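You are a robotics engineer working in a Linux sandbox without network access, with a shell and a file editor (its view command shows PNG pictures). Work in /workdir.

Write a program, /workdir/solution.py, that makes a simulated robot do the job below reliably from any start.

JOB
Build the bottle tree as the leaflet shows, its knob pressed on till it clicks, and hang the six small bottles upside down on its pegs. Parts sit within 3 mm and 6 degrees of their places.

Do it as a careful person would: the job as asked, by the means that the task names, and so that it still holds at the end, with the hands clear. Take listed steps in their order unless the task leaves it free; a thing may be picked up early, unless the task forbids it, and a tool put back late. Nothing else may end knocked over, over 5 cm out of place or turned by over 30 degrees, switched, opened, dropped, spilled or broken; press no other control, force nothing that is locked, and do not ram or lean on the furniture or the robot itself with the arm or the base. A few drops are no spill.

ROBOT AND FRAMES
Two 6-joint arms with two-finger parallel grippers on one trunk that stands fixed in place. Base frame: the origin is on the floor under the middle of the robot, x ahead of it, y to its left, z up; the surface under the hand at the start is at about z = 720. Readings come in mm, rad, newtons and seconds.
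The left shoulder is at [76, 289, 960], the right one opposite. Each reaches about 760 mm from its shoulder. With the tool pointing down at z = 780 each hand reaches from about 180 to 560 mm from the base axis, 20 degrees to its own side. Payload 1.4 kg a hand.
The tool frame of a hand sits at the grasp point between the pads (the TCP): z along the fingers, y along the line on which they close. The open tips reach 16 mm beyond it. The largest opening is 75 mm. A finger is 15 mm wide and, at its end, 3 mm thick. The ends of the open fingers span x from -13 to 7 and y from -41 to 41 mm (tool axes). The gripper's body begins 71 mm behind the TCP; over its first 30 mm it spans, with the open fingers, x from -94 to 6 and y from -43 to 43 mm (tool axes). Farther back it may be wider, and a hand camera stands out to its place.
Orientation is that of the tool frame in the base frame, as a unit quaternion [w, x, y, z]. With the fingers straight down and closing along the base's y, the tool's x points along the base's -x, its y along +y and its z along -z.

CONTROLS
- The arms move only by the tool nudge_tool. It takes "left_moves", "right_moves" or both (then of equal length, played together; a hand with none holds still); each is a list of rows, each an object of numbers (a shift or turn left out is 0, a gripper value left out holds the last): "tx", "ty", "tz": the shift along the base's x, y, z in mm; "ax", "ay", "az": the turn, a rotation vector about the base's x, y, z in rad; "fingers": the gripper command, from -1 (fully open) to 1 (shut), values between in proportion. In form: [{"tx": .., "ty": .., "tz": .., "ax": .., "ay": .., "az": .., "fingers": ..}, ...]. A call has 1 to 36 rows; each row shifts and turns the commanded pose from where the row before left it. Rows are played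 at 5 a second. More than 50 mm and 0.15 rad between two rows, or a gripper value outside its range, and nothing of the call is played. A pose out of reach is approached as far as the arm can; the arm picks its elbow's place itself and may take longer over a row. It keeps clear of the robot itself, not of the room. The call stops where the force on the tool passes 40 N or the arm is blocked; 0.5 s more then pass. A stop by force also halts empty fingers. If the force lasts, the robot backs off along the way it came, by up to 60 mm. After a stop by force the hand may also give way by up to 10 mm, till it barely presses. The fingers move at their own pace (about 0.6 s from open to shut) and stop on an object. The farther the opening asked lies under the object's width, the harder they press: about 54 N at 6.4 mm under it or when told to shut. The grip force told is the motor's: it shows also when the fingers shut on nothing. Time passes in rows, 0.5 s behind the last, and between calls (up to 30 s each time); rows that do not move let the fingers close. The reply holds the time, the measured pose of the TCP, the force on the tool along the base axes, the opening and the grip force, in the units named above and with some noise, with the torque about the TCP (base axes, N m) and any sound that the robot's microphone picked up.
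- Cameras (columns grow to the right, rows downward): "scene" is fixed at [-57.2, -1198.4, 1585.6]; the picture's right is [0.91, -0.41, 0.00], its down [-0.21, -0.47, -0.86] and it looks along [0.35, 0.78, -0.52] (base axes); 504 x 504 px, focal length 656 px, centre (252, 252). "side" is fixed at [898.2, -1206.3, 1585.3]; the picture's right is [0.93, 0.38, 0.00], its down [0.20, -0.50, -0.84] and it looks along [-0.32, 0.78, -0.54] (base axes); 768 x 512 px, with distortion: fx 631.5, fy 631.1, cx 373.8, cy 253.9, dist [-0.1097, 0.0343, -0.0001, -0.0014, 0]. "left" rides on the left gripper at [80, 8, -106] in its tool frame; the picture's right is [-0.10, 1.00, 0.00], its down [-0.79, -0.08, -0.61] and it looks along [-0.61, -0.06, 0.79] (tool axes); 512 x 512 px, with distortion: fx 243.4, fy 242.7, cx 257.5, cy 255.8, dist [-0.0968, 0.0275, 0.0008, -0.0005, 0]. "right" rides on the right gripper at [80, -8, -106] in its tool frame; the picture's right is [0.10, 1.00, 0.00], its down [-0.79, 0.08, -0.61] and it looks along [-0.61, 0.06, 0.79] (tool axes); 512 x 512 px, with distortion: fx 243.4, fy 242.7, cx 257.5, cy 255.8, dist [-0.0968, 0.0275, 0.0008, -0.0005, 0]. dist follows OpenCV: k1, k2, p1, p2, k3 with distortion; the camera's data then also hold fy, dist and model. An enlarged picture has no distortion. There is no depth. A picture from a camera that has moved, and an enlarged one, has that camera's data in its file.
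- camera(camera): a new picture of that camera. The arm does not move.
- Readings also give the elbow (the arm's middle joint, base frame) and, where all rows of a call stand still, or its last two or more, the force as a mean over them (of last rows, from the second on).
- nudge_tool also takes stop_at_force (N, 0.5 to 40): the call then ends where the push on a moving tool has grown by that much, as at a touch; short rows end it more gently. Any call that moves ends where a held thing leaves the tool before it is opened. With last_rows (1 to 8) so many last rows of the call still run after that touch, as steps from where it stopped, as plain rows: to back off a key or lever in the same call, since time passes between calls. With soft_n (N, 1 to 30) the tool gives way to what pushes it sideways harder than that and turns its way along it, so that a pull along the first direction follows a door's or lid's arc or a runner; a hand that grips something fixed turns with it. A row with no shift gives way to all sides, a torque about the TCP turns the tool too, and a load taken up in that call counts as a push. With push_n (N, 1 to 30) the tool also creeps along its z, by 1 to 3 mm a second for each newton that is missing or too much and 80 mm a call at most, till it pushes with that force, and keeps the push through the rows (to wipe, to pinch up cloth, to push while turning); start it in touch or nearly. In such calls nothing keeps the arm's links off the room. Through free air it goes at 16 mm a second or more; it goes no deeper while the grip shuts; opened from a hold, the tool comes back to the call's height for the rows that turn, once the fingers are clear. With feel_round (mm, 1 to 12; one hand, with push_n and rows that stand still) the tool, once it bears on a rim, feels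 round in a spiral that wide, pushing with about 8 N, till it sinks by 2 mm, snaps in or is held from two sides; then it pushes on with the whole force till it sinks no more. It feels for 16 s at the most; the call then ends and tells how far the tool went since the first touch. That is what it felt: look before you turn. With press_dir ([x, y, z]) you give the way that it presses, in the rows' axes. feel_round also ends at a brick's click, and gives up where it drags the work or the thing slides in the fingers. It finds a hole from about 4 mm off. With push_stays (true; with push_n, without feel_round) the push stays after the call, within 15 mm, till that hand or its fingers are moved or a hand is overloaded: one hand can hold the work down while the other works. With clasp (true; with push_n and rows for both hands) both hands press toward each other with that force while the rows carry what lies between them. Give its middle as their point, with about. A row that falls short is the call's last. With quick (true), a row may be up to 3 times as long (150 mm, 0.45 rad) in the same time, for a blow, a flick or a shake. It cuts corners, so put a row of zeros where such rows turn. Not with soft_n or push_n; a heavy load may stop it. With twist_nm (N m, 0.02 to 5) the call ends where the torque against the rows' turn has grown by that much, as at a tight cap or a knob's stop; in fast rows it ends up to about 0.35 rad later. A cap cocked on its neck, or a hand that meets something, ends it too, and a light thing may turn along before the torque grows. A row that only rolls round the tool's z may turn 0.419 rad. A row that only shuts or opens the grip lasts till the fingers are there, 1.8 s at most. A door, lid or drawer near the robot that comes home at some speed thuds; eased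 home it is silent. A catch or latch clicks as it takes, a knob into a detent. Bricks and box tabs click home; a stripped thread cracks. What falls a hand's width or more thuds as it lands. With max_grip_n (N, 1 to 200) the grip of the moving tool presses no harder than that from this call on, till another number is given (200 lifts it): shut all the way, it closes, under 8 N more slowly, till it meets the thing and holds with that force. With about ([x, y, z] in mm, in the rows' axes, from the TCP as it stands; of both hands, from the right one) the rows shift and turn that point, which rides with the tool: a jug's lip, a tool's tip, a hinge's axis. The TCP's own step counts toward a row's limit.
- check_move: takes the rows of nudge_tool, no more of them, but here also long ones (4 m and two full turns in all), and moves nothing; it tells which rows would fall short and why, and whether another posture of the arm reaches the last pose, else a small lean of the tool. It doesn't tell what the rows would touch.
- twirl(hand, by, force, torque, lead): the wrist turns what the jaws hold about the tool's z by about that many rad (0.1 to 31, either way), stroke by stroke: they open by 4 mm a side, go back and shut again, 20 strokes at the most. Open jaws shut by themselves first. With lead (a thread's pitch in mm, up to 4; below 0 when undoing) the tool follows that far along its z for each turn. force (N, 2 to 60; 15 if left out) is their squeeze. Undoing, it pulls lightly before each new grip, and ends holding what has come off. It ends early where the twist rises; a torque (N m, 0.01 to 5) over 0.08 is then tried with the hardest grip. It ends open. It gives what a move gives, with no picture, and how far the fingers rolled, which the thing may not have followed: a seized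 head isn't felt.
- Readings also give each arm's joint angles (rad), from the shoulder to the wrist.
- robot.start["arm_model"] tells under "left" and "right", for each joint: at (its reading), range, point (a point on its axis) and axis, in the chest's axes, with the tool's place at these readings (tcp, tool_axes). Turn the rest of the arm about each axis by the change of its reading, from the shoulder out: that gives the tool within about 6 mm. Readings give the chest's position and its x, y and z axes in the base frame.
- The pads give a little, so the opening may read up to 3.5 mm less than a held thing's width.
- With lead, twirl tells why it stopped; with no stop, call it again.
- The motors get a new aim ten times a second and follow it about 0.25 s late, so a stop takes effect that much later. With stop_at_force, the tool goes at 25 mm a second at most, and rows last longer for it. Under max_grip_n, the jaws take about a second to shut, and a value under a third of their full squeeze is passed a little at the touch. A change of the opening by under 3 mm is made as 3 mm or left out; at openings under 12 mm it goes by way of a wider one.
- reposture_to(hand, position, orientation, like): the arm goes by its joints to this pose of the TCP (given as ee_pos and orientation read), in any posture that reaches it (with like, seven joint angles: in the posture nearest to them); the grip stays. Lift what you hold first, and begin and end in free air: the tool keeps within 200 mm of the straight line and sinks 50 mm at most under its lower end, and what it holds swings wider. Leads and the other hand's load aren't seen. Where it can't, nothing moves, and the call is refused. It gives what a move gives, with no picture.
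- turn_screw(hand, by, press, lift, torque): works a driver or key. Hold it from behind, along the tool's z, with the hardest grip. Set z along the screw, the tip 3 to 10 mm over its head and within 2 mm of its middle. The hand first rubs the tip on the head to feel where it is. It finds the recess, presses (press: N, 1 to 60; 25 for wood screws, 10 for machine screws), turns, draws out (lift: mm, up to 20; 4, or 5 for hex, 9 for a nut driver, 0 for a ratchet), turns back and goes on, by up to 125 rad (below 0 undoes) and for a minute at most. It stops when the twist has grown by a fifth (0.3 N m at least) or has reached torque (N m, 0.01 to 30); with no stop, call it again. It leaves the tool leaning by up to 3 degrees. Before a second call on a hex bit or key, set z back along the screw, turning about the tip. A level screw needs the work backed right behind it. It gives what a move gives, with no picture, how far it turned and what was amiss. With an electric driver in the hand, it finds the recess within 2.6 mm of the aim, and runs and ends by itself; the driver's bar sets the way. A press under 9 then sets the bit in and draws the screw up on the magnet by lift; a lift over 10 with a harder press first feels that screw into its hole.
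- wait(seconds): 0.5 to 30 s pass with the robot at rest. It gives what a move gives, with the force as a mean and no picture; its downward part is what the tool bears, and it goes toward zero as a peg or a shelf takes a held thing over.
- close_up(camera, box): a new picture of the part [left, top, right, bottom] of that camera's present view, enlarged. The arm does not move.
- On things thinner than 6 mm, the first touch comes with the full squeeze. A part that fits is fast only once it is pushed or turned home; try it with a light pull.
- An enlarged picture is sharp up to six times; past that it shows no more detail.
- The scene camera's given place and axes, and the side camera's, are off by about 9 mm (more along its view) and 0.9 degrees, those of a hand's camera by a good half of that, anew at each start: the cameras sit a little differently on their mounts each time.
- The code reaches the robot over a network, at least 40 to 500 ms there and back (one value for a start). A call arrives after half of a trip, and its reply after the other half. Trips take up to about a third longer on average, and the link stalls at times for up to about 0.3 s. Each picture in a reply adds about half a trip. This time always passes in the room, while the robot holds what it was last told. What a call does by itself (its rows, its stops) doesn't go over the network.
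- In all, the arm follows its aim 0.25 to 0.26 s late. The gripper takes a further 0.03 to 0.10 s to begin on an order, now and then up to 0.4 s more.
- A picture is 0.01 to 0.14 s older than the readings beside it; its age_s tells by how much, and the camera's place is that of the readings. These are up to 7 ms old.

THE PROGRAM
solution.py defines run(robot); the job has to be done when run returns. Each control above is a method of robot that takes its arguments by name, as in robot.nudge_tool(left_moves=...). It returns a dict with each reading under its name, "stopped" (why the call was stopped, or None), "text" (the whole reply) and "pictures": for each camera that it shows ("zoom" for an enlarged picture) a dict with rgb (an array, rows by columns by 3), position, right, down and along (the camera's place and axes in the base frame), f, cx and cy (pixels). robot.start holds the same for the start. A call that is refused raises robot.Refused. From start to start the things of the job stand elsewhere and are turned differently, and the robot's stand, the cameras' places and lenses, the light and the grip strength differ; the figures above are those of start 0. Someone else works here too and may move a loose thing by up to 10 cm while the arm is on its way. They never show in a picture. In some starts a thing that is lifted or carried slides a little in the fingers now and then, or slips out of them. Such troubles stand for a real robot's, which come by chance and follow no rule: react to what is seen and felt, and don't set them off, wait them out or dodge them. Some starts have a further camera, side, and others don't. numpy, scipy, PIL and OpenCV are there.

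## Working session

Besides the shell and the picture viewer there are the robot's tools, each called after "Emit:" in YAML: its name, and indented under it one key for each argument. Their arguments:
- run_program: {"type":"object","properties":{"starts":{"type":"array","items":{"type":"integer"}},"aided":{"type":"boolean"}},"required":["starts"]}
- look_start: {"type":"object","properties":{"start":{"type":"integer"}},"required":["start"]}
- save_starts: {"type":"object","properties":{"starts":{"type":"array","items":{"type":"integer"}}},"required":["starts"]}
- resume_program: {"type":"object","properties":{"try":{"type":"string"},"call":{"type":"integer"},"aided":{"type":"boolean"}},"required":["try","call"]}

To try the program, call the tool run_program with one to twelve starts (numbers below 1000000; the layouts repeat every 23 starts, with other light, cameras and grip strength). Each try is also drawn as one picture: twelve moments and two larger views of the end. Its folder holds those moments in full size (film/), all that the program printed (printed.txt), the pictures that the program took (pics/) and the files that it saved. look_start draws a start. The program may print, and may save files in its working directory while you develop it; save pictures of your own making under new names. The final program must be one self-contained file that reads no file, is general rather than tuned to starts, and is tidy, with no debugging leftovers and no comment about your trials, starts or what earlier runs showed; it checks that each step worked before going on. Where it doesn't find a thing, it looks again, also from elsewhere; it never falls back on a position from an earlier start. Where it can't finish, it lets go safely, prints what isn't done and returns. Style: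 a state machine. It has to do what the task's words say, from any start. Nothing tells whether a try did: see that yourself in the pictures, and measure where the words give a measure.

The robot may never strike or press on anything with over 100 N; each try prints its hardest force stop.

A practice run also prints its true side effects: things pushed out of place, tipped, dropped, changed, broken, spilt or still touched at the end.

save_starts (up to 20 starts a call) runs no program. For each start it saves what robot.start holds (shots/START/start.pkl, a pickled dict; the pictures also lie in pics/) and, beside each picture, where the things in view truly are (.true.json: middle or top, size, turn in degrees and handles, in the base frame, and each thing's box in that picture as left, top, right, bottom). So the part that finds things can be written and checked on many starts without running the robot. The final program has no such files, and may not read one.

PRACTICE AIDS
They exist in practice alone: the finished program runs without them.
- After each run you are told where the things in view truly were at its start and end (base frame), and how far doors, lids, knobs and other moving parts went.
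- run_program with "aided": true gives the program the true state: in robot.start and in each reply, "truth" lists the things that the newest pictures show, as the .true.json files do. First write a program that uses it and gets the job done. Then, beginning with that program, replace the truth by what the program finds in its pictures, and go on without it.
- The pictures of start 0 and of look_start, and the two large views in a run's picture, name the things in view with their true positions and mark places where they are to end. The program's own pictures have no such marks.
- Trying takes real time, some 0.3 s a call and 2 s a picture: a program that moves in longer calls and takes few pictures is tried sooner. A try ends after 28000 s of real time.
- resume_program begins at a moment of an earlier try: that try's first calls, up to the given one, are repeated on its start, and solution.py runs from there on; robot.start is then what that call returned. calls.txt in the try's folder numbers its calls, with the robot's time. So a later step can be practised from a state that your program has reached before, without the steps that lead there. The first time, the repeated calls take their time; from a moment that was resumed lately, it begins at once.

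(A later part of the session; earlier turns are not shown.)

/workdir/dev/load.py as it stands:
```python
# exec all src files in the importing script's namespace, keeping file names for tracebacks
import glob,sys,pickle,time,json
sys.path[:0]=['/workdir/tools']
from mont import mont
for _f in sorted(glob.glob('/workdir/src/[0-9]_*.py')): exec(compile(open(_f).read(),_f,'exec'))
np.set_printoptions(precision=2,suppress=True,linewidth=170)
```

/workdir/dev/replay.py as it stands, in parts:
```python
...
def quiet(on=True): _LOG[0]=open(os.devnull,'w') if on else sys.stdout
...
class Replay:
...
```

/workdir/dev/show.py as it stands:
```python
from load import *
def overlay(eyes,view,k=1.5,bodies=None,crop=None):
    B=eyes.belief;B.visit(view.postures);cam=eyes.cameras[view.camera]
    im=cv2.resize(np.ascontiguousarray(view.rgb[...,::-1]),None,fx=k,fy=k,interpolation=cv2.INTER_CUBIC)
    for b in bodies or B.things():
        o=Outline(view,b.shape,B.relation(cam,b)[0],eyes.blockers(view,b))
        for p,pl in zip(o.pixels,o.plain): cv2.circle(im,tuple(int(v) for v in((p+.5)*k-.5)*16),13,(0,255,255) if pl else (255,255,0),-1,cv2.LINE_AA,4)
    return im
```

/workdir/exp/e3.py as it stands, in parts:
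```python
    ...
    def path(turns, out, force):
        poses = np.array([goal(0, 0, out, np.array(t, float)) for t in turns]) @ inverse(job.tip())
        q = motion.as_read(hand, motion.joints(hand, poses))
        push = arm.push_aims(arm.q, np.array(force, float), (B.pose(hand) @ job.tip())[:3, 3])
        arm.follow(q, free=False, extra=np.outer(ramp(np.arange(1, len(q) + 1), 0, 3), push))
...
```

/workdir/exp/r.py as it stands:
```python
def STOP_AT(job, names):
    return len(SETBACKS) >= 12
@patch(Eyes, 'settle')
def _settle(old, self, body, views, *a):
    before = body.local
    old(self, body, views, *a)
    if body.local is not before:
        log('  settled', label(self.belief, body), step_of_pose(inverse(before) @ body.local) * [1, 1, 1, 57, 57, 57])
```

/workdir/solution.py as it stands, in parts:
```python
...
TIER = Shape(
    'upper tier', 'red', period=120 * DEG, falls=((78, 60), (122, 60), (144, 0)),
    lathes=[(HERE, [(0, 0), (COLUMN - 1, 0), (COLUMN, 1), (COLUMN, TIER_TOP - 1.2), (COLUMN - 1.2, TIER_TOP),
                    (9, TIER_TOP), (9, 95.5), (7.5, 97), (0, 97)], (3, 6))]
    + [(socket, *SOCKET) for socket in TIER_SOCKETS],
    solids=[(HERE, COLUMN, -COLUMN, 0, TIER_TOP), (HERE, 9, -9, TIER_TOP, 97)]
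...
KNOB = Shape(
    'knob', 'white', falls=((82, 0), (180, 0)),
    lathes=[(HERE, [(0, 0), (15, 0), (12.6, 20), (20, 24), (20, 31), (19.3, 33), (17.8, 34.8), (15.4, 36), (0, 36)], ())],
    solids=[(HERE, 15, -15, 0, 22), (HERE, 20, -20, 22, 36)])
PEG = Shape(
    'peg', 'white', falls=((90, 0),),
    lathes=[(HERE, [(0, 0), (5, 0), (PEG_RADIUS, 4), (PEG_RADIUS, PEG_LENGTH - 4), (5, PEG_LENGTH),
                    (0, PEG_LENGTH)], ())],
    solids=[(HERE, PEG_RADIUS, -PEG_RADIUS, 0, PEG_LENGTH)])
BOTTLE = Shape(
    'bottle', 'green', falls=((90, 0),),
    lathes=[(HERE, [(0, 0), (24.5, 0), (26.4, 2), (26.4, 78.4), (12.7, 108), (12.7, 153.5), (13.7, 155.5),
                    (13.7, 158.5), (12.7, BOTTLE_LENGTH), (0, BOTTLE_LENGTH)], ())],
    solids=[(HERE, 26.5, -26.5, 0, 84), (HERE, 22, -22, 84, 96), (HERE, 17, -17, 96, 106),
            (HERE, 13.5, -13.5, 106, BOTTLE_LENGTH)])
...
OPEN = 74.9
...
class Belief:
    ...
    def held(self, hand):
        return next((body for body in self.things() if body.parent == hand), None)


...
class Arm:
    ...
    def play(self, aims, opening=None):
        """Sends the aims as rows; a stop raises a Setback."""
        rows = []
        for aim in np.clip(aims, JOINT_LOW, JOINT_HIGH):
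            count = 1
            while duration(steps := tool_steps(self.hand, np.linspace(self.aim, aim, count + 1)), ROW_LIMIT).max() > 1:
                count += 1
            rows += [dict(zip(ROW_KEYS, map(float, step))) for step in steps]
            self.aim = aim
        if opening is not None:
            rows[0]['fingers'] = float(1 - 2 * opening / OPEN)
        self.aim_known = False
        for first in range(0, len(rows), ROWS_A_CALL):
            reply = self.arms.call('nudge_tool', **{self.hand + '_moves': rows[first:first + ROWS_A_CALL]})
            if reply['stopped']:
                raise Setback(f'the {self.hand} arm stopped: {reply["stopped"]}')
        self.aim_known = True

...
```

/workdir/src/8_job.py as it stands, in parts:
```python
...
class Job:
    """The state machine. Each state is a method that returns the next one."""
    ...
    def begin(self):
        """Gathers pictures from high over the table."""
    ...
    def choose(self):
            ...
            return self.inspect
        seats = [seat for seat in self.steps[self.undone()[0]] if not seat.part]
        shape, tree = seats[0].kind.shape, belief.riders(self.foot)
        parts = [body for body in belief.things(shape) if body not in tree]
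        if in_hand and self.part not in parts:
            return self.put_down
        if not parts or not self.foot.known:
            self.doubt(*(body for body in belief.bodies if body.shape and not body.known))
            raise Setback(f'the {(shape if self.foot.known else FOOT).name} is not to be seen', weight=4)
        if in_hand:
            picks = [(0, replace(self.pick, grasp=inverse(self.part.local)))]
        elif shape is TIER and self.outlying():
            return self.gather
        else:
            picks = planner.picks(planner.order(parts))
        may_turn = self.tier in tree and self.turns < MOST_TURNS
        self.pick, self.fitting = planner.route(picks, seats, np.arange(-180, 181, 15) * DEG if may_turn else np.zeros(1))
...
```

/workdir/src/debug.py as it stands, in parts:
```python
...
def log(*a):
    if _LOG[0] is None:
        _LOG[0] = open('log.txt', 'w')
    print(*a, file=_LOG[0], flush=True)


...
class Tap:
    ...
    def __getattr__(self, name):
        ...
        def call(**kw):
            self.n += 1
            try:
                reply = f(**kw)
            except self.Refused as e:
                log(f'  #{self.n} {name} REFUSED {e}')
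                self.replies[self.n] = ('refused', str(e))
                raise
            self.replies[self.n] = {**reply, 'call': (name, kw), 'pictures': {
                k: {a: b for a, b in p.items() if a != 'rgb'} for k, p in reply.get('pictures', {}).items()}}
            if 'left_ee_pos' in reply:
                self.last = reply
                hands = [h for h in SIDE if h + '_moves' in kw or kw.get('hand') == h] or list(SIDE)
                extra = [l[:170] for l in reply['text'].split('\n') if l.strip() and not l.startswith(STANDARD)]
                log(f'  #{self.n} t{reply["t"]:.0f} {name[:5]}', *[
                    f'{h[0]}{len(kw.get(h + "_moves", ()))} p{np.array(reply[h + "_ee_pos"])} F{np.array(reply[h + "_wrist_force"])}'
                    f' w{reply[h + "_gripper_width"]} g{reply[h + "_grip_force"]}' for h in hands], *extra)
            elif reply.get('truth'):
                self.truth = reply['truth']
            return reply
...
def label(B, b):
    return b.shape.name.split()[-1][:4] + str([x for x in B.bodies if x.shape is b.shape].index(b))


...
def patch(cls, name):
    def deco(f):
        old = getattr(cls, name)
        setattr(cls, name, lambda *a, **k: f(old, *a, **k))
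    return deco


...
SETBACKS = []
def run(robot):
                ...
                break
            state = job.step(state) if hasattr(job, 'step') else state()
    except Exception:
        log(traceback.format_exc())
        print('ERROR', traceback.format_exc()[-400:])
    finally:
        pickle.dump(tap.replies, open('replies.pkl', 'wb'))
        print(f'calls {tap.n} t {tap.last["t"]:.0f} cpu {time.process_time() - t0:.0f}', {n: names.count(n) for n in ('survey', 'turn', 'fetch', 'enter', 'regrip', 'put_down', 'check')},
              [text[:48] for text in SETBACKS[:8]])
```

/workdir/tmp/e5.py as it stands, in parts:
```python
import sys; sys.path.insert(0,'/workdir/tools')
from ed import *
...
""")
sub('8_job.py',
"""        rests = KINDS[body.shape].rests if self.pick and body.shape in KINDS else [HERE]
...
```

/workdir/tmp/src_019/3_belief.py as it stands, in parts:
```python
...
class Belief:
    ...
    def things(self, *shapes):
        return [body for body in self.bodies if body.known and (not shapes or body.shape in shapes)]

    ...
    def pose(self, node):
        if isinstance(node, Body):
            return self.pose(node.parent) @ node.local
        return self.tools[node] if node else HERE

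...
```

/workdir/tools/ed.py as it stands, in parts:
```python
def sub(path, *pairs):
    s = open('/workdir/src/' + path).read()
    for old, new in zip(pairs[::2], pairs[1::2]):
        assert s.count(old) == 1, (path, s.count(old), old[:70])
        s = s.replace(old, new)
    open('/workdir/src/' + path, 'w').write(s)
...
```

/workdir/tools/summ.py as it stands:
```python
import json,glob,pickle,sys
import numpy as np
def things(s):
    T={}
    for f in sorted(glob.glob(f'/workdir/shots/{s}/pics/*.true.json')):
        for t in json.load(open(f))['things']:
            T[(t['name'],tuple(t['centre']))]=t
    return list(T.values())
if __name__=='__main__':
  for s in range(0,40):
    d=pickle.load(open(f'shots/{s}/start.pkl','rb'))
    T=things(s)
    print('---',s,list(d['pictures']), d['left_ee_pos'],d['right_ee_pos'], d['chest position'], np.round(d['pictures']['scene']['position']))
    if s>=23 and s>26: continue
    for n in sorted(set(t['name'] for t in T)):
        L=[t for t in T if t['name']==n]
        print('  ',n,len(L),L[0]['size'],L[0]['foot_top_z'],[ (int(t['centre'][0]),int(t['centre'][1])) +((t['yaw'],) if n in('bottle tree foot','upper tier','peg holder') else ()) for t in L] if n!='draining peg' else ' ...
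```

```bash
cd /workdir; cat src/7_planner.py
```

```text
# -------------------------------------------------------------------------------------- planning

@dataclass(eq=False)
class Hold:
    """A way to hold a part: the tool's pose in the part's frame, but for the part's symmetry.

    In a tight one the open fingers may bear on the floor, so that they sink to their place as they close.
    """
    grasp: np.ndarray
    width: float
    opening: float
    cost: float = 0.0
    tight: bool = False

    def lifted(self, tool):
        return tool @ shift(z=-BACK_OFF) if self.tight else shift(z=LIFT) @ tool


def grasp_at(height, lean, ahead=0.0, roll=0.0):
    """The part's axis runs so far ahead of the TCP, lean degrees from the fingers toward the camera."""
    return shift(z=height) @ spin(2, roll * DEG) @ spin(1, -lean * DEG) @ shift(z=-ahead)


@dataclass(eq=False)
class Kind:
    """How a part is handled.

    standing, fallen, fitting: the holds for taking it as it stands or lies, and for setting it in.
    tip: its frame that goes ahead, along -z; depth: how far it goes on; stays: from how far on
    it stays there by itself; slump: how it sinks when let go.
    forces: the N that are tried in turn to press it home; twist: how far it is turned to and fro meanwhile.
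    play: how far off it may sit across and along its seat, and by what tilt and turn.
    """
    shape: Shape
    mass: float
    standing: list
    fallen: list
    fitting: list
    tip: np.ndarray
    depth: float
    stays: float
    slump: np.ndarray
    forces: tuple
    twist: float
    play: tuple

    @property
    def spins(self):
        return spin(2, np.arange(0, 2 * np.pi - 0.01, self.shape.period or 15 * DEG))

    @property
    def rests(self):
        """The ways in which it can rest on the table, the best first."""
        return [HERE] * (self.shape is not PEG) + self.shape.falls

    @property
    def resting(self):
        """The holds that go with the best of them."""
        return self.fallen if self.shape is PEG else self.standing

    def makeshifts(self, random):
        """Holds on any stem and from any side, for a part that has fallen into a narrow place."""
        solids = self.shape.solids
        for stem in random.choice(solids[solids[:, 8] >= 7], 9600 // len(self.spins)):
            radius, half = stem[6], stem[8]
            frame = shift(*stem[:3]) @ spin(2, np.arctan2(stem[4], stem[3])) @ spin(1, np.arccos(stem[5]))
            grasp = frame @ grasp_at(*random.uniform((3 - half, -180, 8, 0), (half - 3, 180, 8, 360)))
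            fingers = carry_balls(grasp, hand_balls(2 * radius))
            if (distances(fingers[:, :3], solids) - fingers[:, 3]).min() > -1:
                apart = abs((grasp - self.fitting[0].grasp)[2] @ (0, 0, -BACK_OFF, 1))
                yield Hold(grasp, 2 * radius, 2.2 * radius + 9, 8 - apart / 50, tight=True)


FROM_ABOVE = ((-160, 0), (-175, 0), (-145, 0.3), (-130, 0.8), (-115, 2))
FROM_THE_SIDE = (65, -65, 90, -90, 115, -115)
BY_THE_TOP = [Hold(grasp_at(80, lean, 8, roll), 48, 63, cost)
              for lean, cost in FROM_ABOVE for roll in (0, -10, 10, 50, 60, 70)]
BY_THE_HEAD = [Hold(grasp_at(28, lean, 3), 40, 64, cost) for lean, cost in FROM_ABOVE]
BY_THE_END = [Hold(grasp_at(90, lean), 15, 39, cost) for lean, cost in ((-150, 0), (-135, 0), (-120, 0.8))]
KINDS = {kind.shape: kind for kind in (
    Kind(TIER, mass=0.14, standing=BY_THE_TOP, fitting=BY_THE_TOP,
         fallen=[Hold(grasp_at(16, lean, 6, roll), 48, 68) for lean in (*FROM_THE_SIDE, 35, -35) for roll in range(0, 120, 20)],
         tip=HERE, depth=20, stays=6.5, slump=HERE,
         forces=(5, 10, 17, 28), twist=1.5 * DEG, play=(0.25, 2, 0.006, 0.025)),
    Kind(KNOB, mass=0.02, standing=BY_THE_HEAD, fitting=BY_THE_HEAD,
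         fallen=[Hold(grasp_at(1, lean, 7), 30, 56) for lean in (0, 25, -25, 50, -50, 75, -75)],
         tip=HERE, depth=12, stays=6.5, slump=HERE,
         forces=(12, 22, 30, 37), twist=0, play=(0.15, 1, 0.004, 0.001)),
    Kind(PEG, mass=0.02, standing=BY_THE_END, fitting=BY_THE_END,
         fallen=[Hold(grasp_at(height, lean, 8), 15, 31, tight=True) for height in (35, 15) for lean in FROM_THE_SIDE],
         tip=HERE, depth=SOCKET_DEPTH, stays=6.5, slump=HERE,
         forces=(5, 8, 11, 14, 18, 23, 28), twist=14 * DEG, play=(0.15, 6, 0.008, 0.001)),
    Kind(BOTTLE, mass=0.17,
         standing=[Hold(grasp_at(132, lean, ahead), 26, 52, cost) for lean, ahead, cost in (
             (-135, 0, 0), (-150, 0, 0.3), (-120, 0, 0.3), (-105, 6, 1), (-95, 8, 2))],
         fallen=[Hold(grasp_at(128, lean), 26, 52, 1) for lean in (90, 115)],
         fitting=[Hold(grasp_at(32, lean), 53, OPEN, cost) for lean, cost in ((30, 0), (45, 0), (60, 0.8))],
         tip=shift(z=BOTTLE_LENGTH) @ FLIP, depth=PEG_LENGTH - SOCKET_DEPTH, stays=62,
         slump=shift(-1.1, 0, 1) @ spin(1, 6 * DEG), forces=(3, 5), twist=5 * DEG, play=(0.7, 1.5, 0.02, 0.001)))}

TURNING_HOLDS = [Hold(grasp_at(84, lean, 8, roll), 48, 61, cost) for lean, cost in (*FROM_ABOVE, (-138, 0.5))
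                 for roll in range(0, 360, 60) for roll in (roll - 15, roll - 7, roll, roll + 7, roll + 15)]


@dataclass(eq=False)
class Seat:
    """A place on the tree: where the tip of its part ends, in the frame of the owner."""
    kind: Kind
    owner: Body
    frame: np.ndarray
    part: Body = None


@dataclass
class Pick:
    hand: str
    part: Body
    hold: Hold
    grasp: np.ndarray


@dataclass
class Fitting:
    """turn: by how much the tree has to be turned first; frame: the seat's, spun as the tip will be."""
    hand: str
    hold: Hold
    seat: Seat
    turn: float
    frame: np.ndarray

    def sitting(self, out):
        """The pose, in the seat's owner, of the part when it is let go so far out."""
        frame, kind = self.seat.frame, self.seat.kind
        return frame @ shift(z=out) @ kind.slump @ inverse(frame) @ self.frame @ inverse(kind.tip)


BACK_OFF, STAND_OFF, LIFT = 70.0, 30.0, 55.0
TRAVEL_MARGIN, LEAST_MARGIN, HAND_GAP = 28.0, 3.0, 6.0
NO_BALLS = np.zeros((1, 4))
MAST = np.array([[10, 0, 1000, 0, 0, 1, 90, 0, 600]], float)
PLATFORM_FRONT, PLATFORM_TOP, LEAFLET_FRONT, LEAFLET_TOP = 135.0, 893.0, 735.0, 1060.0
RESTS = [(300, 330, 1020, -25, 60, 0), (270, 400, 1050, -30, 55, 0), (240, 540, 1060, -5, 45, 0)]
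CAMERA = np.array([80.0, 0.0, -106.0])
TREE_RADIUS, HANDY_COLUMN = 175.0, 520.0
NOTHING = (np.inf, None)


def stance(hand, x, y, z, yaw, pitch, roll):
    """Joint angles for a pose given for the left hand, in degrees, and mirrored for the right."""
    side = SIDE[hand]
    return joints_for(hand, shift(x, side * y, z) @ spin(2, side * yaw * DEG) @ spin(1, pitch * DEG)
                      @ spin(0, side * roll * DEG) @ pose(TOOL[:3, :3]))[0]


def part_balls(shape):
    """Balls that about fill a part."""
    balls = []
    for x, y, z, *axis, radius, _, half in shape.solids:
        centre, axis = np.array([x, y, z]), np.array(axis)
        size = min(radius, half)
        balls += [(*centre + along * axis, size)
                  for along in np.linspace(size - half, half - size, int(2 * (half - size) / size) + 1)]
        if radius > 10:
            across = unit(np.cross(axis, (0.6, 0.8, 0)))
            balls += [(*centre + end * (half - 3) * axis
                       + (radius - 3) * (np.cos(angle) * across + np.sin(angle) * np.cross(axis, across)), 3)
                      for end in (-1, 1) for angle in np.arange(6) * 60 * DEG]
    return np.array(balls)


def sight_line(target, radius):
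    """Balls along the hand camera's line of sight toward a point of the tool frame."""
    return np.c_[CAMERA + np.outer(np.linspace(0.2, 0.9, 14), target - CAMERA), np.full(14, radius)]


def ball_gaps(balls, others):
    return (norm(balls[..., None, :3] - others[..., None, :, :3]) - others[..., None, :, 3]).min(-1)


def least(options):
    return min(options, key=lambda option: option[0], default=NOTHING)


def cheapest(costs, clearance_of, tries=600):
    """The total cost and index of the best candidate that keeps clear; narrow gaps cost extra."""
    best = NOTHING
    for flat in np.argsort(costs, axis=None)[:tries]:
        index = np.unravel_index(flat, costs.shape)
        if costs[index] + 0.1 >= best[0]:
            break
        gap = clearance_of(*index)
        if gap > LEAST_MARGIN:
            best = least([best, (costs[index] + 5 * np.exp(-gap / 6), index)])
    return best


class Planner:
    """Chooses grasps, turns of the tree and ways, in the true joint angles of the belief."""

    def __init__(self, belief, foot):
        self.belief, self.foot = belief, foot
        self.random = np.random.default_rng(0)
        self.failed, self.came_by = [], {hand: np.zeros((0, 6)) for hand in SIDE}

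    def turned(self, angle):
        """The motion of the tree when it is turned about its column."""
        middle = pose(place=self.belief.pose(self.foot)[:3, 3])
        return middle @ spin(2, angle) @ inverse(middle)

    def nearer(self):
        """A small shift that brings a far tree toward the robot, as far as there is room for it."""
        column = self.belief.pose(self.foot)[:3, 3] + 15 * UP
        shifts = np.array([(x, y, 0) for x in range(0, -50, -8) for y in (0, -12, 12, -24, 24)], float)
        room = distances(column + shifts, self.solids(*self.belief.riders(self.foot)))
        costs = (column[0] + shifts[:, 0] - HANDY_COLUMN).clip(0) + 0.3 * norm(shifts)
        return shifts[np.where(room >= min(room[0], TREE_RADIUS), costs, np.inf).argmin()]

    def solids(self, *without, motion=HERE):
        """All that is in the way, after a motion of the tree."""
        belief = self.belief
        return np.vstack([MAST] + [
            carry_solids((motion if belief.rides_on(body, self.foot) else HERE) @ belief.pose(body), body.shape.solids)
            for body in belief.things() if body not in without])

    def loaded_hand(self, hand, opening):
        part = self.belief.held(hand)
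        return np.vstack([hand_balls(opening), *([carry_balls(part.local, part_balls(part.shape))] if part else [])])

    def rest(self, hand):
        """Where an idle arm waits: clear of all that the tree can sweep, and with a view of it."""
        sweep = np.array([[*carry(self.belief.pose(self.foot), 160 * UP), *UP, TREE_RADIUS, 0, 160]])
        for place in RESTS:
            q = stance(hand, *place)
            balls = arm_balls(hand, q, self.loaded_hand(hand, OPEN))
            if (distances(balls[:, :3], sweep) - balls[:, 3]).min() > 45:
                break
        return q

    def resting_balls(self, hand):
        return arm_balls(hand, self.rest(hand), hand_balls(OPEN))

    @staticmethod
    def clearance(hand, q, tool_balls, solids, other_arm, far=LEAFLET_FRONT):
        """The narrowest gap around an arm; far is how far ahead it may reach, short of the leaflet."""
        balls = arm_balls(hand, q, tool_balls)
        x, z = balls[..., 0], balls[..., 2]
        links = balls.shape[-2] - len(tool_balls)
        fingertips = balls[..., 3] < 2.5
        gaps = np.minimum.reduce([distances(balls[..., :3], solids), z - TABLE + 4 * fingertips,
                                  np.maximum(x - PLATFORM_FRONT, z - PLATFORM_TOP),
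                                  np.maximum(far - x, z - LEAFLET_TOP) + TRAVEL_MARGIN,
                                  ball_gaps(balls, other_arm) - HAND_GAP]) - balls[..., 3]
        gaps[..., :links] -= 10
        tool = balls[..., links:, :]
        outer = tool[..., tool_balls[:, 0] > 30, :]
        return np.concatenate([gaps, ball_gaps(tool, SHOULDER_BALLS) - tool[..., 3],
                               ball_gaps(outer, balls[..., :links - 3, :]) - outer[..., 3] + 15], -1).min(-1)

    def effort(self, hand, poses):
        """Joint angles for rows of tool poses, and how awkward the worst pose of each row is."""
        q, room = joints_for(hand, poses)
        read = q - self.belief.errors[hand][:6]
        room = np.minimum(room, np.minimum(read - JOINT_LOW, JOINT_HIGH - read).min(-1))
        cost = 5 * np.exp(-room.clip(0) / 0.15) + 0.6 * q[..., 4] ** 2 + 0.15 * q[..., 5] ** 2
        return q, np.where(room > 0.07, cost, np.inf).max(-1)

    def pick(self, hand, parts, hold):
        """The best way for a hand to take one of the parts in this hold."""
        belief, spins = self.belief, KINDS[parts[0].shape].spins
        places = np.array([belief.pose(part) for part in parts])
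        grasps = (places[:, None] @ spins @ hold.grasp)[:, :, None]
        q, costs = self.effort(hand, np.concatenate(
            [grasps @ shift(z=-BACK_OFF * np.array([1, 0.5, 0.2, 0.09 * hold.tight])), hold.lifted(grasps)], 2))
        costs += hold.cost + norm(places[:, None, :2, 3] - belief.pose(self.foot)[:2, 3]) / 150
        costs += np.array([[3 * self.failed.count((hand, part, hold))] for part in parts])
        costs[hold.tight & (grasps[:, :, 0, 2, 2] > -0.45)] = np.inf
        if np.isinf(costs).all():
            return NOTHING
        solids, others = self.solids(), [self.solids(part) for part in parts]
        balls, other_arm = hand_balls(hold.opening), self.resting_balls(OTHER[hand])
        sight = sight_line(BACK_OFF * UP, 0)[:, :3]

        def gap(k, s):
            far = max(LEAFLET_FRONT, places[k, 0, 3] + 45)
            view = distances(carry(grasps[k, s, 0] @ shift(z=-BACK_OFF), sight), others[k]).min()
            return min(self.clearance(hand, q[k, s, :4], balls, solids, other_arm, far).min(),
                       self.clearance(hand, q[k, s, 4], balls, others[k], other_arm, far), max(view, LEAST_MARGIN + 0.1))

        cost, index = cheapest(costs, gap)
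        return (cost, Pick(hand, parts[index[0]], hold, spins[index[1]] @ hold.grasp)) if index else NOTHING

    def elbow_room(self, part):
        """How far from the tree's column an arm can stay on its way to a part."""
        place, column = self.belief.pose(part)[:3, 3] * (1, 1, 0), self.belief.pose(self.foot)[:3, 3] * (1, 1, 0)
        return max(pass_by(shoulder * (1, 1, 0), place[None], column).item() for shoulder in SHOULDER.values())

    def is_upright(self, part):
        return self.belief.pose(part)[2, 2] > 0.9

    def touches_tray(self, part):
        return norm(carry(self.belief.relation(self.foot, part)[0], part.shape.corners)[:, :2]).min() < TRAY + 15

    def picks(self, groups):
        """For the first group of parts that has any: the best pick of each hand and hold, cheapest first."""
        kind = KINDS[groups[0][0].shape]
        attempts = [(parts, self.is_upright(parts[0])) for parts in groups]
        for parts, as_usual in attempts + [(parts, False) for parts, upright in attempts if upright]:
            holds = kind.standing if as_usual else dict.fromkeys(
                [*kind.standing, *kind.fitting, *kind.fallen, *kind.makeshifts(self.random)])
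            found = [self.pick(hand, parts, hold) for hand in SIDE for hold in holds]
            if least(found)[1]:
                return sorted((option for option in found if option[1]), key=lambda option: option[0])
        raise Setback(f'neither hand can take the {kind.shape.name}', weight=2)

    def order(self, parts):
        """The parts in groups, first those that get harder to reach as the tree grows."""
        if parts[0].shape is BOTTLE:
            return [[part] for part in sorted(parts, key=self.elbow_room)]
        nested = [part for part in parts if part.parent]
        return sorted([nested] * bool(nested) + [[part] for part in parts if not part.parent],
                      key=lambda group: not self.touches_tray(group[0]))

    def fitting(self, hand, hold, grasp, part, seats, turns):
        """The best way to set a part, held so, on one of the seats, after one of the turns."""
        kind = seats[0].kind
        frames = np.array([seat.frame @ kind.spins for seat in seats])
        owners = np.array([self.belief.pose(seat.owner) for seat in seats])
        tips = self.turned(turns)[:, None, None] @ (owners[:, None] @ frames)
        tip_to_tool = inverse(kind.tip) @ grasp
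        outs = shift(z=np.array([kind.depth + STAND_OFF, kind.depth, kind.depth / 2, 0, 0]))
        backs = shift(z=-BACK_OFF * np.array([0, 0, 0, 0, 1]))
        q, costs = self.effort(hand, tips[..., None, :, :] @ (outs @ tip_to_tool @ backs))
        costs += ((turns != 0) * (6 if part.parent in SIDE else 2.5) + 1.2 * np.abs(turns))[:, None, None]
        balls, other_arm = hand_balls(hold.opening), self.resting_balls(OTHER[hand])
        sight = sight_line(inverse(tip_to_tool)[:3, 3], -4)[:-3]
        solids = {}

        def gap(t, k, s):
            if t not in solids:
                solids[t] = self.solids(part, motion=self.turned(turns[t]))
            return min(self.clearance(hand, q[t, k, s], balls, solids[t], other_arm).min(),
                       self.clearance(hand, q[t, k, s, 1], np.vstack([balls, sight]), solids[t], other_arm))

        cost, index = cheapest(costs, gap)
        return (cost, Fitting(hand, hold, seats[index[1]], turns[index[0]], frames[index[1:]])) if index else NOTHING

    def route(self, picks, seats, turns):
        """The easiest pick and fitting that go together, directly or by a hand-over, if there are any."""
        options = {}
        for cost, pick in picks:
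            ways = [(pick.hand, pick.hold, pick.grasp)]
            if pick.hold not in seats[0].kind.fitting:
                cost += 3
                ways = [(OTHER[pick.hand], hold, hold.grasp) for hold in seats[0].kind.fitting]
            for hand, hold, grasp in ways:
                if (hand, hold) not in options and cost < least(options.values())[0]:
                    more, fitting = self.fitting(hand, hold, grasp, pick.part, seats, turns)
                    options[hand, hold] = cost + more + hold.cost, (pick, fitting)
        cost, plan = least(options.values())
        return plan if cost < np.inf else (picks[0][1], None)

    def turning(self, tier, angle):
        """The grasp on the tier that gets the tree farthest toward a turn, and the tree's motions in that."""
        holds, options = TURNING_HOLDS, []
        shares = np.array([1, 0.75, 0.5, 0.34, 0.2])
        stages = np.outer(shares, np.linspace(0, 1, 6))
        motions = pose(place=stages[..., None] * self.nearer()) @ self.turned(stages * angle)
        grasps = np.array([hold.grasp for hold in holds])
        tools = motions[:, None] @ (self.belief.pose(tier) @ grasps)[:, None]
        tools = np.concatenate([tools, tools[:, :, [0, 0, 5, 5]] @ shift(z=-BACK_OFF * np.array([1, 0.5, 0.5, 1]))], 2)
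        balls, solids = hand_balls(holds[0].opening), {}
        for hand in [hand for hand in SIDE if not self.belief.held(hand)]:
            other_arm = self.resting_balls(OTHER[hand])
            q, costs = self.effort(hand, tools)
            costs += np.array([hold.cost for hold in holds]) + 5 / shares[:, None]

            def gap(k, g):
                gaps = []
                for step, poses in ((0, [0, 6, 7]), (2, [2]), (3, [3]), (5, [5, 8, 9])):
                    if (k, step) not in solids:
                        solids[k, step] = self.solids(motion=motions[k, step])
                    gaps.append(self.clearance(hand, q[k, g, poses], balls, solids[k, step], other_arm).min())
                    if gaps[-1] < LEAST_MARGIN:
                        break
                return min(gaps)

            cost, index = cheapest(costs, gap)
            if index:
                options.append((cost, (Pick(hand, tier, holds[index[1]], grasps[index[1]]), motions[index[0], 1:])))
        if not options:
            raise Setback('there is no way to turn the tree')
        return least(options)[1]

    def free_spot(self, pick, rest):
        """A pose on the table for the part in a hand, well clear of other things and easy to take from."""
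        hand, part, kind = pick.hand, pick.part, KINDS[pick.part.shape]
        x, y, yaw = self.random.uniform((370, -520, 0), (560, 400, 2 * np.pi), (500, 3)).T
        spots, solids = shift(x, y, TABLE) @ spin(2, yaw), self.solids(part)
        room = distances(spots[:, :3, 3] + 15 * UP, solids) - norm(carry(rest, part.shape.corners)[:, :2]).max()
        spots, room = spots[room > 30], room[room > 30]
        places = spots[:, None] @ rest @ kind.spins
        tools = (shift(z=4 * pick.hold.tight) @ places @ inverse(part.local))[:, :, None]
        q, costs = self.effort(hand, np.concatenate([tools, tools @ shift(z=-BACK_OFF), shift(z=LIFT) @ tools], 2))
        taker = hand if part.shape is BOTTLE else OTHER[hand]
        retaking = [self.effort(taker, (places @ hold.grasp)[:, :, None])[1].min(1) + hold.cost
                    for hold in (kind.standing if rest is HERE else kind.fallen[:12])]
        apart = norm(spots[:, :3, 3] - self.belief.pose(self.foot)[:3, 3])
        costs += (np.min(retaking, 0).clip(max=20) - room.clip(max=100) / 25 - apart.clip(max=300) / 50)[:, None]
        balls, other_arm = hand_balls(pick.hold.opening), self.resting_balls(OTHER[hand])
        index = cheapest(costs, lambda k, s: self.clearance(hand, q[k, s], balls, solids, other_arm).min())[1]
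        return places[index] if index else None

    def meeting(self, pick, wanted):
        """Joint angles for the hand that holds a part, and the pick by which the other takes it; or None."""
        giver, taker, part, kind = pick.hand, OTHER[pick.hand], pick.part, KINDS[pick.part.shape]
        giving_hand, taking_hand = hand_balls(pick.hold.opening), hand_balls(wanted.opening)
        beside = carry_balls(part.local @ kind.spins @ wanted.grasp, taking_hand)
        clash = (ball_gaps(beside, giving_hand) - beside[..., 3]).min(1) < HAND_GAP + LEAST_MARGIN
        if clash.all():
            return None
        x, y, z, *angles = self.random.uniform((340, -250, 880, 50, 20, 0), (540, 250, 1180, 150, 110, 360), (500, 6)).T
        yaw, tilt, turn = np.array(angles) * DEG
        by_its_top = inverse(part.local)[2, 3] > wanted.grasp[2, 3]
        held = (shift(x, y, z) @ spin(2, SIDE[giver] * yaw) @ spin(1, tilt) @ spin(2, turn)
                @ (HERE if by_its_top else FLIP) @ shift(z=-part.shape.middle[2]))[:, None] @ kind.spins
        backs = shift(z=-BACK_OFF * np.array([0, 0.5, 1]))
        given, giving = self.effort(giver, (held @ inverse(part.local))[:, :, None] @ backs)
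        taken, taking = self.effort(taker, (held @ wanted.grasp)[:, :, None] @ backs)
        costs = giving[:, :, None] + taking[:, None] + ((z - TABLE) / 150 - 1.5 * np.cos(tilt))[:, None, None]
        costs[:, [np.roll(clash, g) for g in range(len(clash))]] = np.inf
        costs += (costs > costs.min((1, 2), keepdims=True) + 0.02) * 0.5
        solids, loaded = self.solids(part), self.loaded_hand(giver, pick.hold.opening)

        def gap(k, g, t):
            giving_arm = arm_balls(giver, given[k, g, 0], giving_hand)
            taking_arm = arm_balls(taker, taken[k, t, 0], taking_hand)
            return min(self.clearance(giver, given[k, g], loaded, solids, self.resting_balls(taker)).min() - 20,
                       self.clearance(taker, taken[k, t], taking_hand, solids, NO_BALLS).min() - 15,
                       self.clearance(taker, taken[k, t], taking_hand, MAST, giving_arm).min(),
                       self.clearance(giver, given[k, g], giving_hand, MAST, taking_arm).min())

        index = cheapest(costs, gap, 300)[1]
        if index:
            k, g, t = index
            return given[k, g, 0], Pick(taker, part, wanted, kind.spins[t - g] @ wanted.grasp)

    def other_arm(self, hand):
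        other = OTHER[hand]
        return arm_balls(other, self.belief.joints[other], hand_balls(self.belief.postures[other].opening))

    def allows(self, hand, poses, opening, margin):
        """Which of the tool poses a hand can take as things stand."""
        q, costs = self.effort(hand, poses[..., None, :, :])
        gaps = self.clearance(hand, q[..., 0, :], hand_balls(opening), self.solids(self.belief.held(hand)), self.other_arm(hand))
        return np.isfinite(costs) & (gaps > margin)

    def way(self, hand, goal, opening):
        """Corners of a path to the goal that keeps a margin wherever its ends allow one."""
        belief = self.belief
        balls, solids, other_arm = self.loaded_hand(hand, opening), self.solids(belief.held(hand)), self.other_arm(hand)
        ends = np.array([belief.joints[hand], goal])
        end_balls = arm_balls(hand, ends, balls)
        far = max(LEAFLET_FRONT, end_balls[..., 0].max() + 10)
        end_gaps = self.clearance(hand, ends, balls, solids, other_arm, far)
        marks = np.array([(0, 0, 0, 0), (88, 0, -117, 0), (-90, 0, -60, 0)], float)

        def apart(a, b):
            return norm(arm_balls(hand, a, marks)[..., :3] - arm_balls(hand, b, marks)[..., :3]).max(-1)

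        def is_clear(q, margin):
            needed = np.minimum(margin, (end_gaps - 2.5 + 0.12 * apart(q[:, None], ends)).min(1))
            return self.clearance(hand, q, balls, solids, other_arm, far) >= needed

        tools = tool_pose(hand, ends)[:, None]
        eased = np.concatenate([shift(z=np.array([50, 110, 190])) @ tools, tools @ shift(z=np.array([-50, -110])),
                                shift(x=np.array([-60, -120]), z=90) @ tools], 1).reshape(-1, 4, 4)
        nodes, blocked = np.vstack([ends, self.came_by[hand]]), set()
        for margin in TRAVEL_MARGIN * np.array([1, 1, 1, 0.7, 0.5]):
            q, room = joints_for(hand, eased)
            nodes = np.vstack([nodes, q[(room > 0.08) & is_clear(q, margin)]])
            costs = apart(nodes[:, None], nodes) + 60 * norm(nodes[:, None] - nodes) + 25
            passed = set()
            for edge in blocked if margin == TRAVEL_MARGIN else ():
                costs[edge] = costs[edge[::-1]] = np.inf
            for _ in range(150):
                lengths, previous = dijkstra(costs, indices=1, return_predecessors=True)
                if np.isinf(lengths[0]):
                    break
                route = [0]
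                while route[-1] != 1:
                    route.append(previous[route[-1]])
                for edge in zip(route, route[1:]):
                    line = np.linspace(*nodes[list(edge)], int(costs[edge] / 18) + 2)
                    if edge not in passed and not is_clear(line, margin).all():
                        costs[edge] = costs[edge[::-1]] = np.inf
                        blocked.add(edge)
                        break
                    passed.add(edge)
                else:
                    self.came_by[hand] = nodes[route[:-1]]
                    return nodes[route]
            between = ends[0] + self.random.uniform(size=(30, 1)) * (ends[1] - ends[0])
            eased = (shift(*self.random.uniform((-120, -80, 0), (30, 80, 230), (30, 3)).T)
                     @ tool_pose(hand, between + self.random.normal(0, 0.15, (30, 6))))
        raise Setback(f'there is no free way for the {hand} arm')
```

```bash
cd /workdir; sleep 20; tail -1 tmp/o1.txt; cat src/1_geometry.py | head -80
```

```text
11 l. l put_ r. l. r. T l. l. r. T l. r>. l>. T r>. r>. T r>. T r>. inspect 954 15s
"""Builds the bottle tree as its leaflet shows and hangs the six bottles on its pegs.

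The arms and cameras are not where they are read to be, so one Kalman filter holds their errors
together with the poses of all things, and every picture is matched against models of the parts.
A state machine works through the leaflet on top of that. Lengths are in mm, angles in rad.
"""
from dataclasses import dataclass, replace

import cv2
import numpy as np
from scipy.linalg import block_diag
from scipy.sparse.csgraph import dijkstra
from scipy.spatial import ConvexHull
from scipy.spatial.transform import Rotation

# ------------------------------------------------------------------------------------- geometry

TABLE = 720.0
UP = np.array([0.0, 0.0, 1.0])
DEG = np.pi / 180


def norm(v):
    return np.linalg.norm(v, axis=-1)


def unit(v):
    v = np.asarray(v, float)
    return v / np.maximum(norm(v), 1e-12)[..., None]


def wrap(angle, period=2 * np.pi):
    return (angle + period / 2) % period - period / 2


def ramp(value, low, high):
    return np.clip((value - low) / (high - low), 0, 1)


def pose(axes=np.eye(3), place=(0, 0, 0)):
    """4 x 4 poses; like most of this section it takes whole arrays of them."""
    axes, place = np.asarray(axes, float), np.asarray(place, float)
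    T = np.zeros(np.broadcast_shapes(axes.shape[:-2], place.shape[:-1]) + (4, 4))
    T[..., :3, :3], T[..., :3, 3], T[..., 3, 3] = axes, place, 1
    return T


def shift(x=0.0, y=0.0, z=0.0):
    return pose(place=np.stack(np.broadcast_arrays(x, y, z), -1))


def spin(axis, angle):
    """Turn about axis 0, 1 or 2."""
    angle = np.asarray(angle, float)
    T = np.zeros(angle.shape + (4, 4))
    i, j = (axis + 1) % 3, (axis + 2) % 3
    T[..., axis, axis] = T[..., 3, 3] = 1
    T[..., i, i] = T[..., j, j] = np.cos(angle)
    T[..., j, i], T[..., i, j] = np.sin(angle), -np.sin(angle)
    return T


def inverse(T):
    axes = np.swapaxes(T[..., :3, :3], -1, -2)
    return pose(axes, -(axes @ T[..., :3, 3:])[..., 0])


def carry(T, points):
    """Points of the frame T, given in the frame around it."""
    place = T[..., None, :3, 3] if T.ndim > 2 else T[:3, 3]
    return np.asarray(points, float) @ np.swapaxes(T[..., :3, :3], -1, -2) + place


def pose_of_step(step):
    """A step is a shift and a rotation vector."""
    return pose(Rotation.from_rotvec(step[..., 3:]).as_matrix(), step[..., :3])


def step_of_pose(T):
    return np.concatenate([T[..., :3, 3], Rotation.from_matrix(T[..., :3, :3]).as_rotvec()], -1)
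```

```bash
cd /workdir; python - <<'EOF'
import sys; sys.path.insert(0,'/workdir/tools')
from ed import *
sub('8_job.py', "is not to be seen', weight=4)", "is not to be seen', weight=5)")
EOF
cat exp/r.py > exp/d.py; cat >> exp/d.py <<'EOF'
# fault injection: the debug build opens its own fingers during some carries to exercise the recovery
def STOP_AT(job, names):
    return len(SETBACKS) >= 25 or job.arms.robot.n > 1500
CHANCE = {TIER: 0.35, KNOB: 0.35, PEG: 0.17, BOTTLE: 0.2}
DROP, DROPPED, RNG = [None], [], []
@patch(Motion, 'travel')
def _travel(old, self, hand, goal, opening=None):
    if not RNG:
        RNG.append(np.random.default_rng(int(abs(self.arms.robot.start['left_ee_pos'][0]) * 10)))
    part = self.belief.held(hand)
    if part and part not in DROPPED and RNG[0].random() < CHANCE[part.shape]:
        DROP[0] = part
    try:
        return old(self, hand, goal, opening)
    finally:
        DROP[0] = None
@patch(Arms, 'call')
def _call(old, self, control, **kw):
    if DROP[0] and control == 'nudge_tool':
        ((key, rows),), part, DROP[0] = kw.items(), DROP[0], None
        DROPPED.append(part)
        k = RNG[0].integers(0, len(rows))
        rows[k]['fingers'] = max(-1, float(1 - 2 * (self[key[:-6]].opening + 16) / OPEN))
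        old(self, control, **{key: rows[:k + 2]})
        reply = old(self, control, **{key: [{'fingers': 1}]})
        log('  ** DROPPED', label(self.belief, part), k, len(rows))
        SETBACKS.append('DROP ' + part.shape.name)
        return {**reply, 'stopped': 'drop'}
    return old(self, control, **kw)
EOF
sed -i 's/\[text\[:48\] for text in SETBACKS\[:8\]\]/[text[:44] for text in SETBACKS[:22] if not text.endswith(": drop")]/' src/debug.py
export OMP_NUM_THREADS=1 OPENBLAS_NUM_THREADS=1
python tools/build.py debug exp/d.py && python -c "
import solution; print('ok')"; cat dev/t_smoke.py | head -40; cp -r src tmp/src_021
```

```text
2789 lines
ok
# runs each state once from old snapshots, on recorded replies, to catch typos
from replay import *
import traceback
quiet()
class Loose(Replay):
    def __getattr__(s,name):
        def call(**kw):
            s.k=getattr(s,'__dict__').get('k',0)+1
            if s.k>40: raise Done
            ok=lambda m:m in s.R and m and s.R[m]['call'][0]==name and s.R[m]['call'][1].get('camera')==kw.get('camera')
            m=min((m for m in s.R if ok(m)),key=lambda m:abs(m-s.n-1))
            if name=='reposture_to': m=max(m for m in s.R if m<=s.n and 'left_ee_pos' in s.R[m])
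            if 0<m-s.n<6: s.n=m
            r=s.R[m]
            return {**r,'pictures':{k:pic(s.R,m) for k in r['pictures']}}
        return call
seen={}
for l in open('/workdir/runs/018_start3/log.txt'):
    if l.startswith('=='):
        st,n=l.split()[1],int(l.split('@')[1].split()[0]);seen.setdefault(st,[]).append(n)
for st,ns in seen.items():
    for n in {ns[0],ns[len(ns)//3],ns[-1]}:
        r=Loose('018_start3',n);J=load_job(f'/workdir/runs/018_start3/snap/{n:03d}.pkl',r)
        if J.pick: k=KINDS[J.part.shape];J.pick.hold=min(k.standing+k.fitting,key=lambda h:np.abs(h.grasp-J.pick.hold.grasp).sum())
        s=getattr(J,J.debug_state);o=[]
        try:
            while s and len(o)<4 and st not in o: o.append(s.__name__);s=J.step(s)
        except Done: pass
        except Exception: traceback.print_exc()
        print(n,o,s and s.__name__,J.setbacks[-1:])
```

```bash
cd /workdir; cat dev/replay.py; grep -n "^==" runs/019_start121/log.txt | head -4
```

```text
import load
exec(compile(open('/workdir/src/debug.py').read(),'/workdir/src/debug.py','exec'),load.__dict__)
load.OVERLAYS=False
from load import *
_LOG,_G=load._LOG,load._G
_LOG[0]=sys.stdout
def quiet(on=True): _LOG[0]=open(os.devnull,'w') if on else sys.stdout
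class Done(Exception): pass
def replies(run):
    R=pickle.load(open(f'/workdir/runs/{run}/replies.pkl','rb'))
    files=[f for f in sorted(glob.glob(f'/workdir/runs/{run}/pics/*.png'),key=lambda f:int(os.path.basename(f).split('_')[0])) if not os.path.basename(f).startswith('000')]
    ns=[n for n in sorted(R) if n and isinstance(R[n],dict) and R[n]['pictures']]
    for n,f in zip(ns[::-1],files[::-1]): R[n]['file']=f
    return R
def raw(R,n): return cv2.imread(R[n]['file'])
def pic(R,n):
    (k,p),=R[n]['pictures'].items();return {**p,'rgb':raw(R,n)[...,::-1].copy()}
class Replay:
    class Refused(Exception): pass
    def __init__(s,run,n=0,until=10**6): s.R=replies(run);s.n=n;s.start=s.R[0];s.until=until;s.truth=None
    def __getattr__(s,name):
        def call(**kw):
            if s.n>=s.until or s.n+1 not in s.R: raise Done
            s.n+=1;r=s.R[s.n]
            if isinstance(r,tuple): raise s.Refused(r[1])
            if r['call'][0]!=name: print('diverged at',s.n,name,r['call'][0]);raise Done
            if r['pictures']: r={**r,'pictures':{k:pic(s.R,s.n) for k in r['pictures']}};s.truth=r.get('truth')
            return r
        return call
def snaps(run): return sorted(int(os.path.basename(f)[:-4]) for f in glob.glob(f'/workdir/runs/{run}/snap/*.pkl'))
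def job_at(run,n,go=True):
    """the job right before call n+1"""
    k=max(s for s in snaps(run) if s<=n);r=Replay(run,k,n);J=load_job(f'/workdir/runs/{run}/snap/{k:03d}.pkl',r)
    st=getattr(J,J.debug_state)
    try:
        while st and go and k<n: st=J.step(st) if hasattr(J,'step') else st()
    except Done: pass
    return J,r
1:== begin @0 t0 cpu0 
8:== survey @10 t14 cpu0 
19:== choose @14 t14 cpu15 
21:== fetch @15 t14 cpu16 left tier0
```

```bash
cd /workdir/dev; export OMP_NUM_THREADS=1 OPENBLAS_NUM_THREADS=1; cat > t_survey2.py <<'EOF'
from replay import *
quiet()
for run in sys.argv[1:]:
    r=Replay(run);J=Job(r);t=time.process_time()
    try: J.begin()()
    except Done: print('done early')
    B=J.belief
    print(run,r.n,'%.0fs'%(time.process_time()-t),[label(B,b) for b in B.bodies if b.shape and not b.known],' '.join('%s(%.0f,%.0f)'%(label(B,b),*B.pose(b)[:2,3]) for b in B.things() if b.shape is not PEG))
EOF
(python t_survey2.py 019_start121 019_start126 019_start128 019_start117 020_start46 020_start47 > ../tmp/o1.txt 2>&1 &) ; python t_survey2.py 020_start48 020_start49 020_start50 020_start51 020_start52 020_start53; sleep 5; cat ../tmp/o1.txt
```

```text
Traceback (most recent call last):
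  File "/workdir/dev/t_survey2.py", line 4, in <module>
    r=Replay(run);J=Job(r);t=time.process_time()
  File "/workdir/dev/replay.py", line 20, in __init__
    def __init__(s,run,n=0,until=10**6): s.R=replies(run);s.n=n;s.start=s.R[0];s.until=until;s.truth=None
                                             ~~~~~~~^^^^^
  File "/workdir/dev/replay.py", line 10, in replies
    R=pickle.load(open(f'/workdir/runs/{run}/replies.pkl','rb'))
                  ~~~~^^^^^^^^^^^^^^^^^^^^^^^^^^^^^^^^^^^^^^^^^
FileNotFoundError: [Errno 2] No such file or directory: '/workdir/runs/020_start48/replies.pkl'
```

```bash
cd /workdir/dev; sleep 60; cat ../tmp/o1.txt; cat t_survey.py; ls ../runs/009_start46
```

```text
019_start121 14 15s [] foot0(505,55) hold0(442,305) tier0(582,329) bott0(695,-76) bott1(688,-292) bott2(499,-148) bott3(514,-303) bott4(526,-409) bott5(423,-418) knob0(497,513)
019_start126 14 14s [] foot0(605,-87) hold0(509,174) tier0(674,171) bott0(641,-408) bott1(707,-285) bott2(400,-96) bott3(427,-286) bott4(508,-312) bott5(449,-503) knob0(644,284)
019_start128 14 12s [] foot0(490,-155) hold0(434,141) tier0(614,115) bott0(717,-208) bott1(829,-216) bott2(416,-373) bott3(508,-423) bott4(367,-490) bott5(615,-596) knob0(613,338)
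019_start117 14 12s [] foot0(572,-42) hold0(470,257) tier0(362,-29) bott0(672,-324) bott1(612,-430) bott2(474,-312) bott3(481,-413) bott4(354,-469) bott5(444,-589) knob0(649,281)
Traceback (most recent call last):
  File "/workdir/dev/t_survey2.py", line 4, in <module>
    r=Replay(run);J=Job(r);t=time.process_time()
  File "/workdir/dev/replay.py", line 20, in __init__
    def __init__(s,run,n=0,until=10**6): s.R=replies(run);s.n=n;s.start=s.R[0];s.until=until;s.truth=None
                                             ~~~~~~~^^^^^
  File "/workdir/dev/replay.py", line 10, in replies
    R=pickle.load(open(f'/workdir/runs/{run}/replies.pkl','rb'))
                  ~~~~^^^^^^^^^^^^^^^^^^^^^^^^^^^^^^^^^^^^^^^^^
FileNotFoundError: [Errno 2] No such file or directory: '/workdir/runs/020_start46/replies.pkl'
from show import *
from summ import things
NAMES={'bottle tree foot':FOOT,'upper tier':TIER,'top knob':KNOB,'peg holder':HOLDER,'small sauce bottle':BOTTLE,'draining peg':PEG}
def posts(r): return {h:Posture(joints_for(h,read_pose(h,r))[0],np.zeros(6),r[h+'_gripper_width']) for h in SIDE}
class R: pass
def survey(s,use=range(6),show=False):
    L=pickle.load(open(f'/workdir/runs/009_start{s}/log.pkl','rb'));r=R();r.start=L[0][1];cur=[r.start]
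    E=Eyes(r,lambda:posts(cur[0]));B=E.belief;views=[];t0=time.process_time()
    for i,(cam,pic,rd,tr) in enumerate(L[1:]):
        if i in use: cur[0]=rd;views.append(E.view_of(cam,pic))
    for v in views[:2]: E.match_fingers(v)
    new=lambda sh:B.add(sh,HERE,np.eye(6))
    views.sort(key=lambda v:v.camera in SIDE)
    for sh in[FOOT,HOLDER,TIER]+[BOTTLE]*6+[KNOB]:
        b=new(sh);ok=E.find(b,views)
        if not ok: print('  missing',sh.name)
        if ok and sh is HOLDER:
            for h in HOLES: B.put(new(PEG),b,h,spread(.3,.3,.3,.005,.005,.001))
    t1=time.process_time();Q={}
    for v in views:
        for b,f in E.observe(v,B.things()).items(): Q.setdefault(b,[]).append(f.quality)
    T=things(s%23);out=[]
    for b in B.things():
        P=B.pose(b);c=carry(P,b.shape.middle*[0,0,1]);t=min([t for t in T if NAMES.get(t['name']) is b.shape],key=lambda t:norm(c-t['centre']))
        e=(c-t['centre'])[:2]
        if b.shape is TIER: e=e+0
        if b.shape is not PEG: out.append(f"{b.shape.name[:3]} {e[0]:.0f},{e[1]:.0f}"+(f" y{np.degrees(wrap(yaw_of(P)-t['yaw']*DEG-{FOOT:30,TIER:-30,HOLDER:0}[b.shape]*DEG,b.shape.period)):.0f}" if b.shape.period else '')+f" q{np.mean(Q.get(b,[0])):.2f}")
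    print(s,f'{t1-t0:.0f}+{time.process_time()-t1:.0f}s',' | '.join(out),flush=True)
    if show: mont([overlay(E,v,1.2)[:614,:614] for v in views],'/workdir/tmp/m1.png',3)
    return E,views
if __name__=='__main__':
    for s in map(int,sys.argv[1:]): survey(s,show=True)
calls.txt
film.png
log.pkl
printed.txt
solution.py
```

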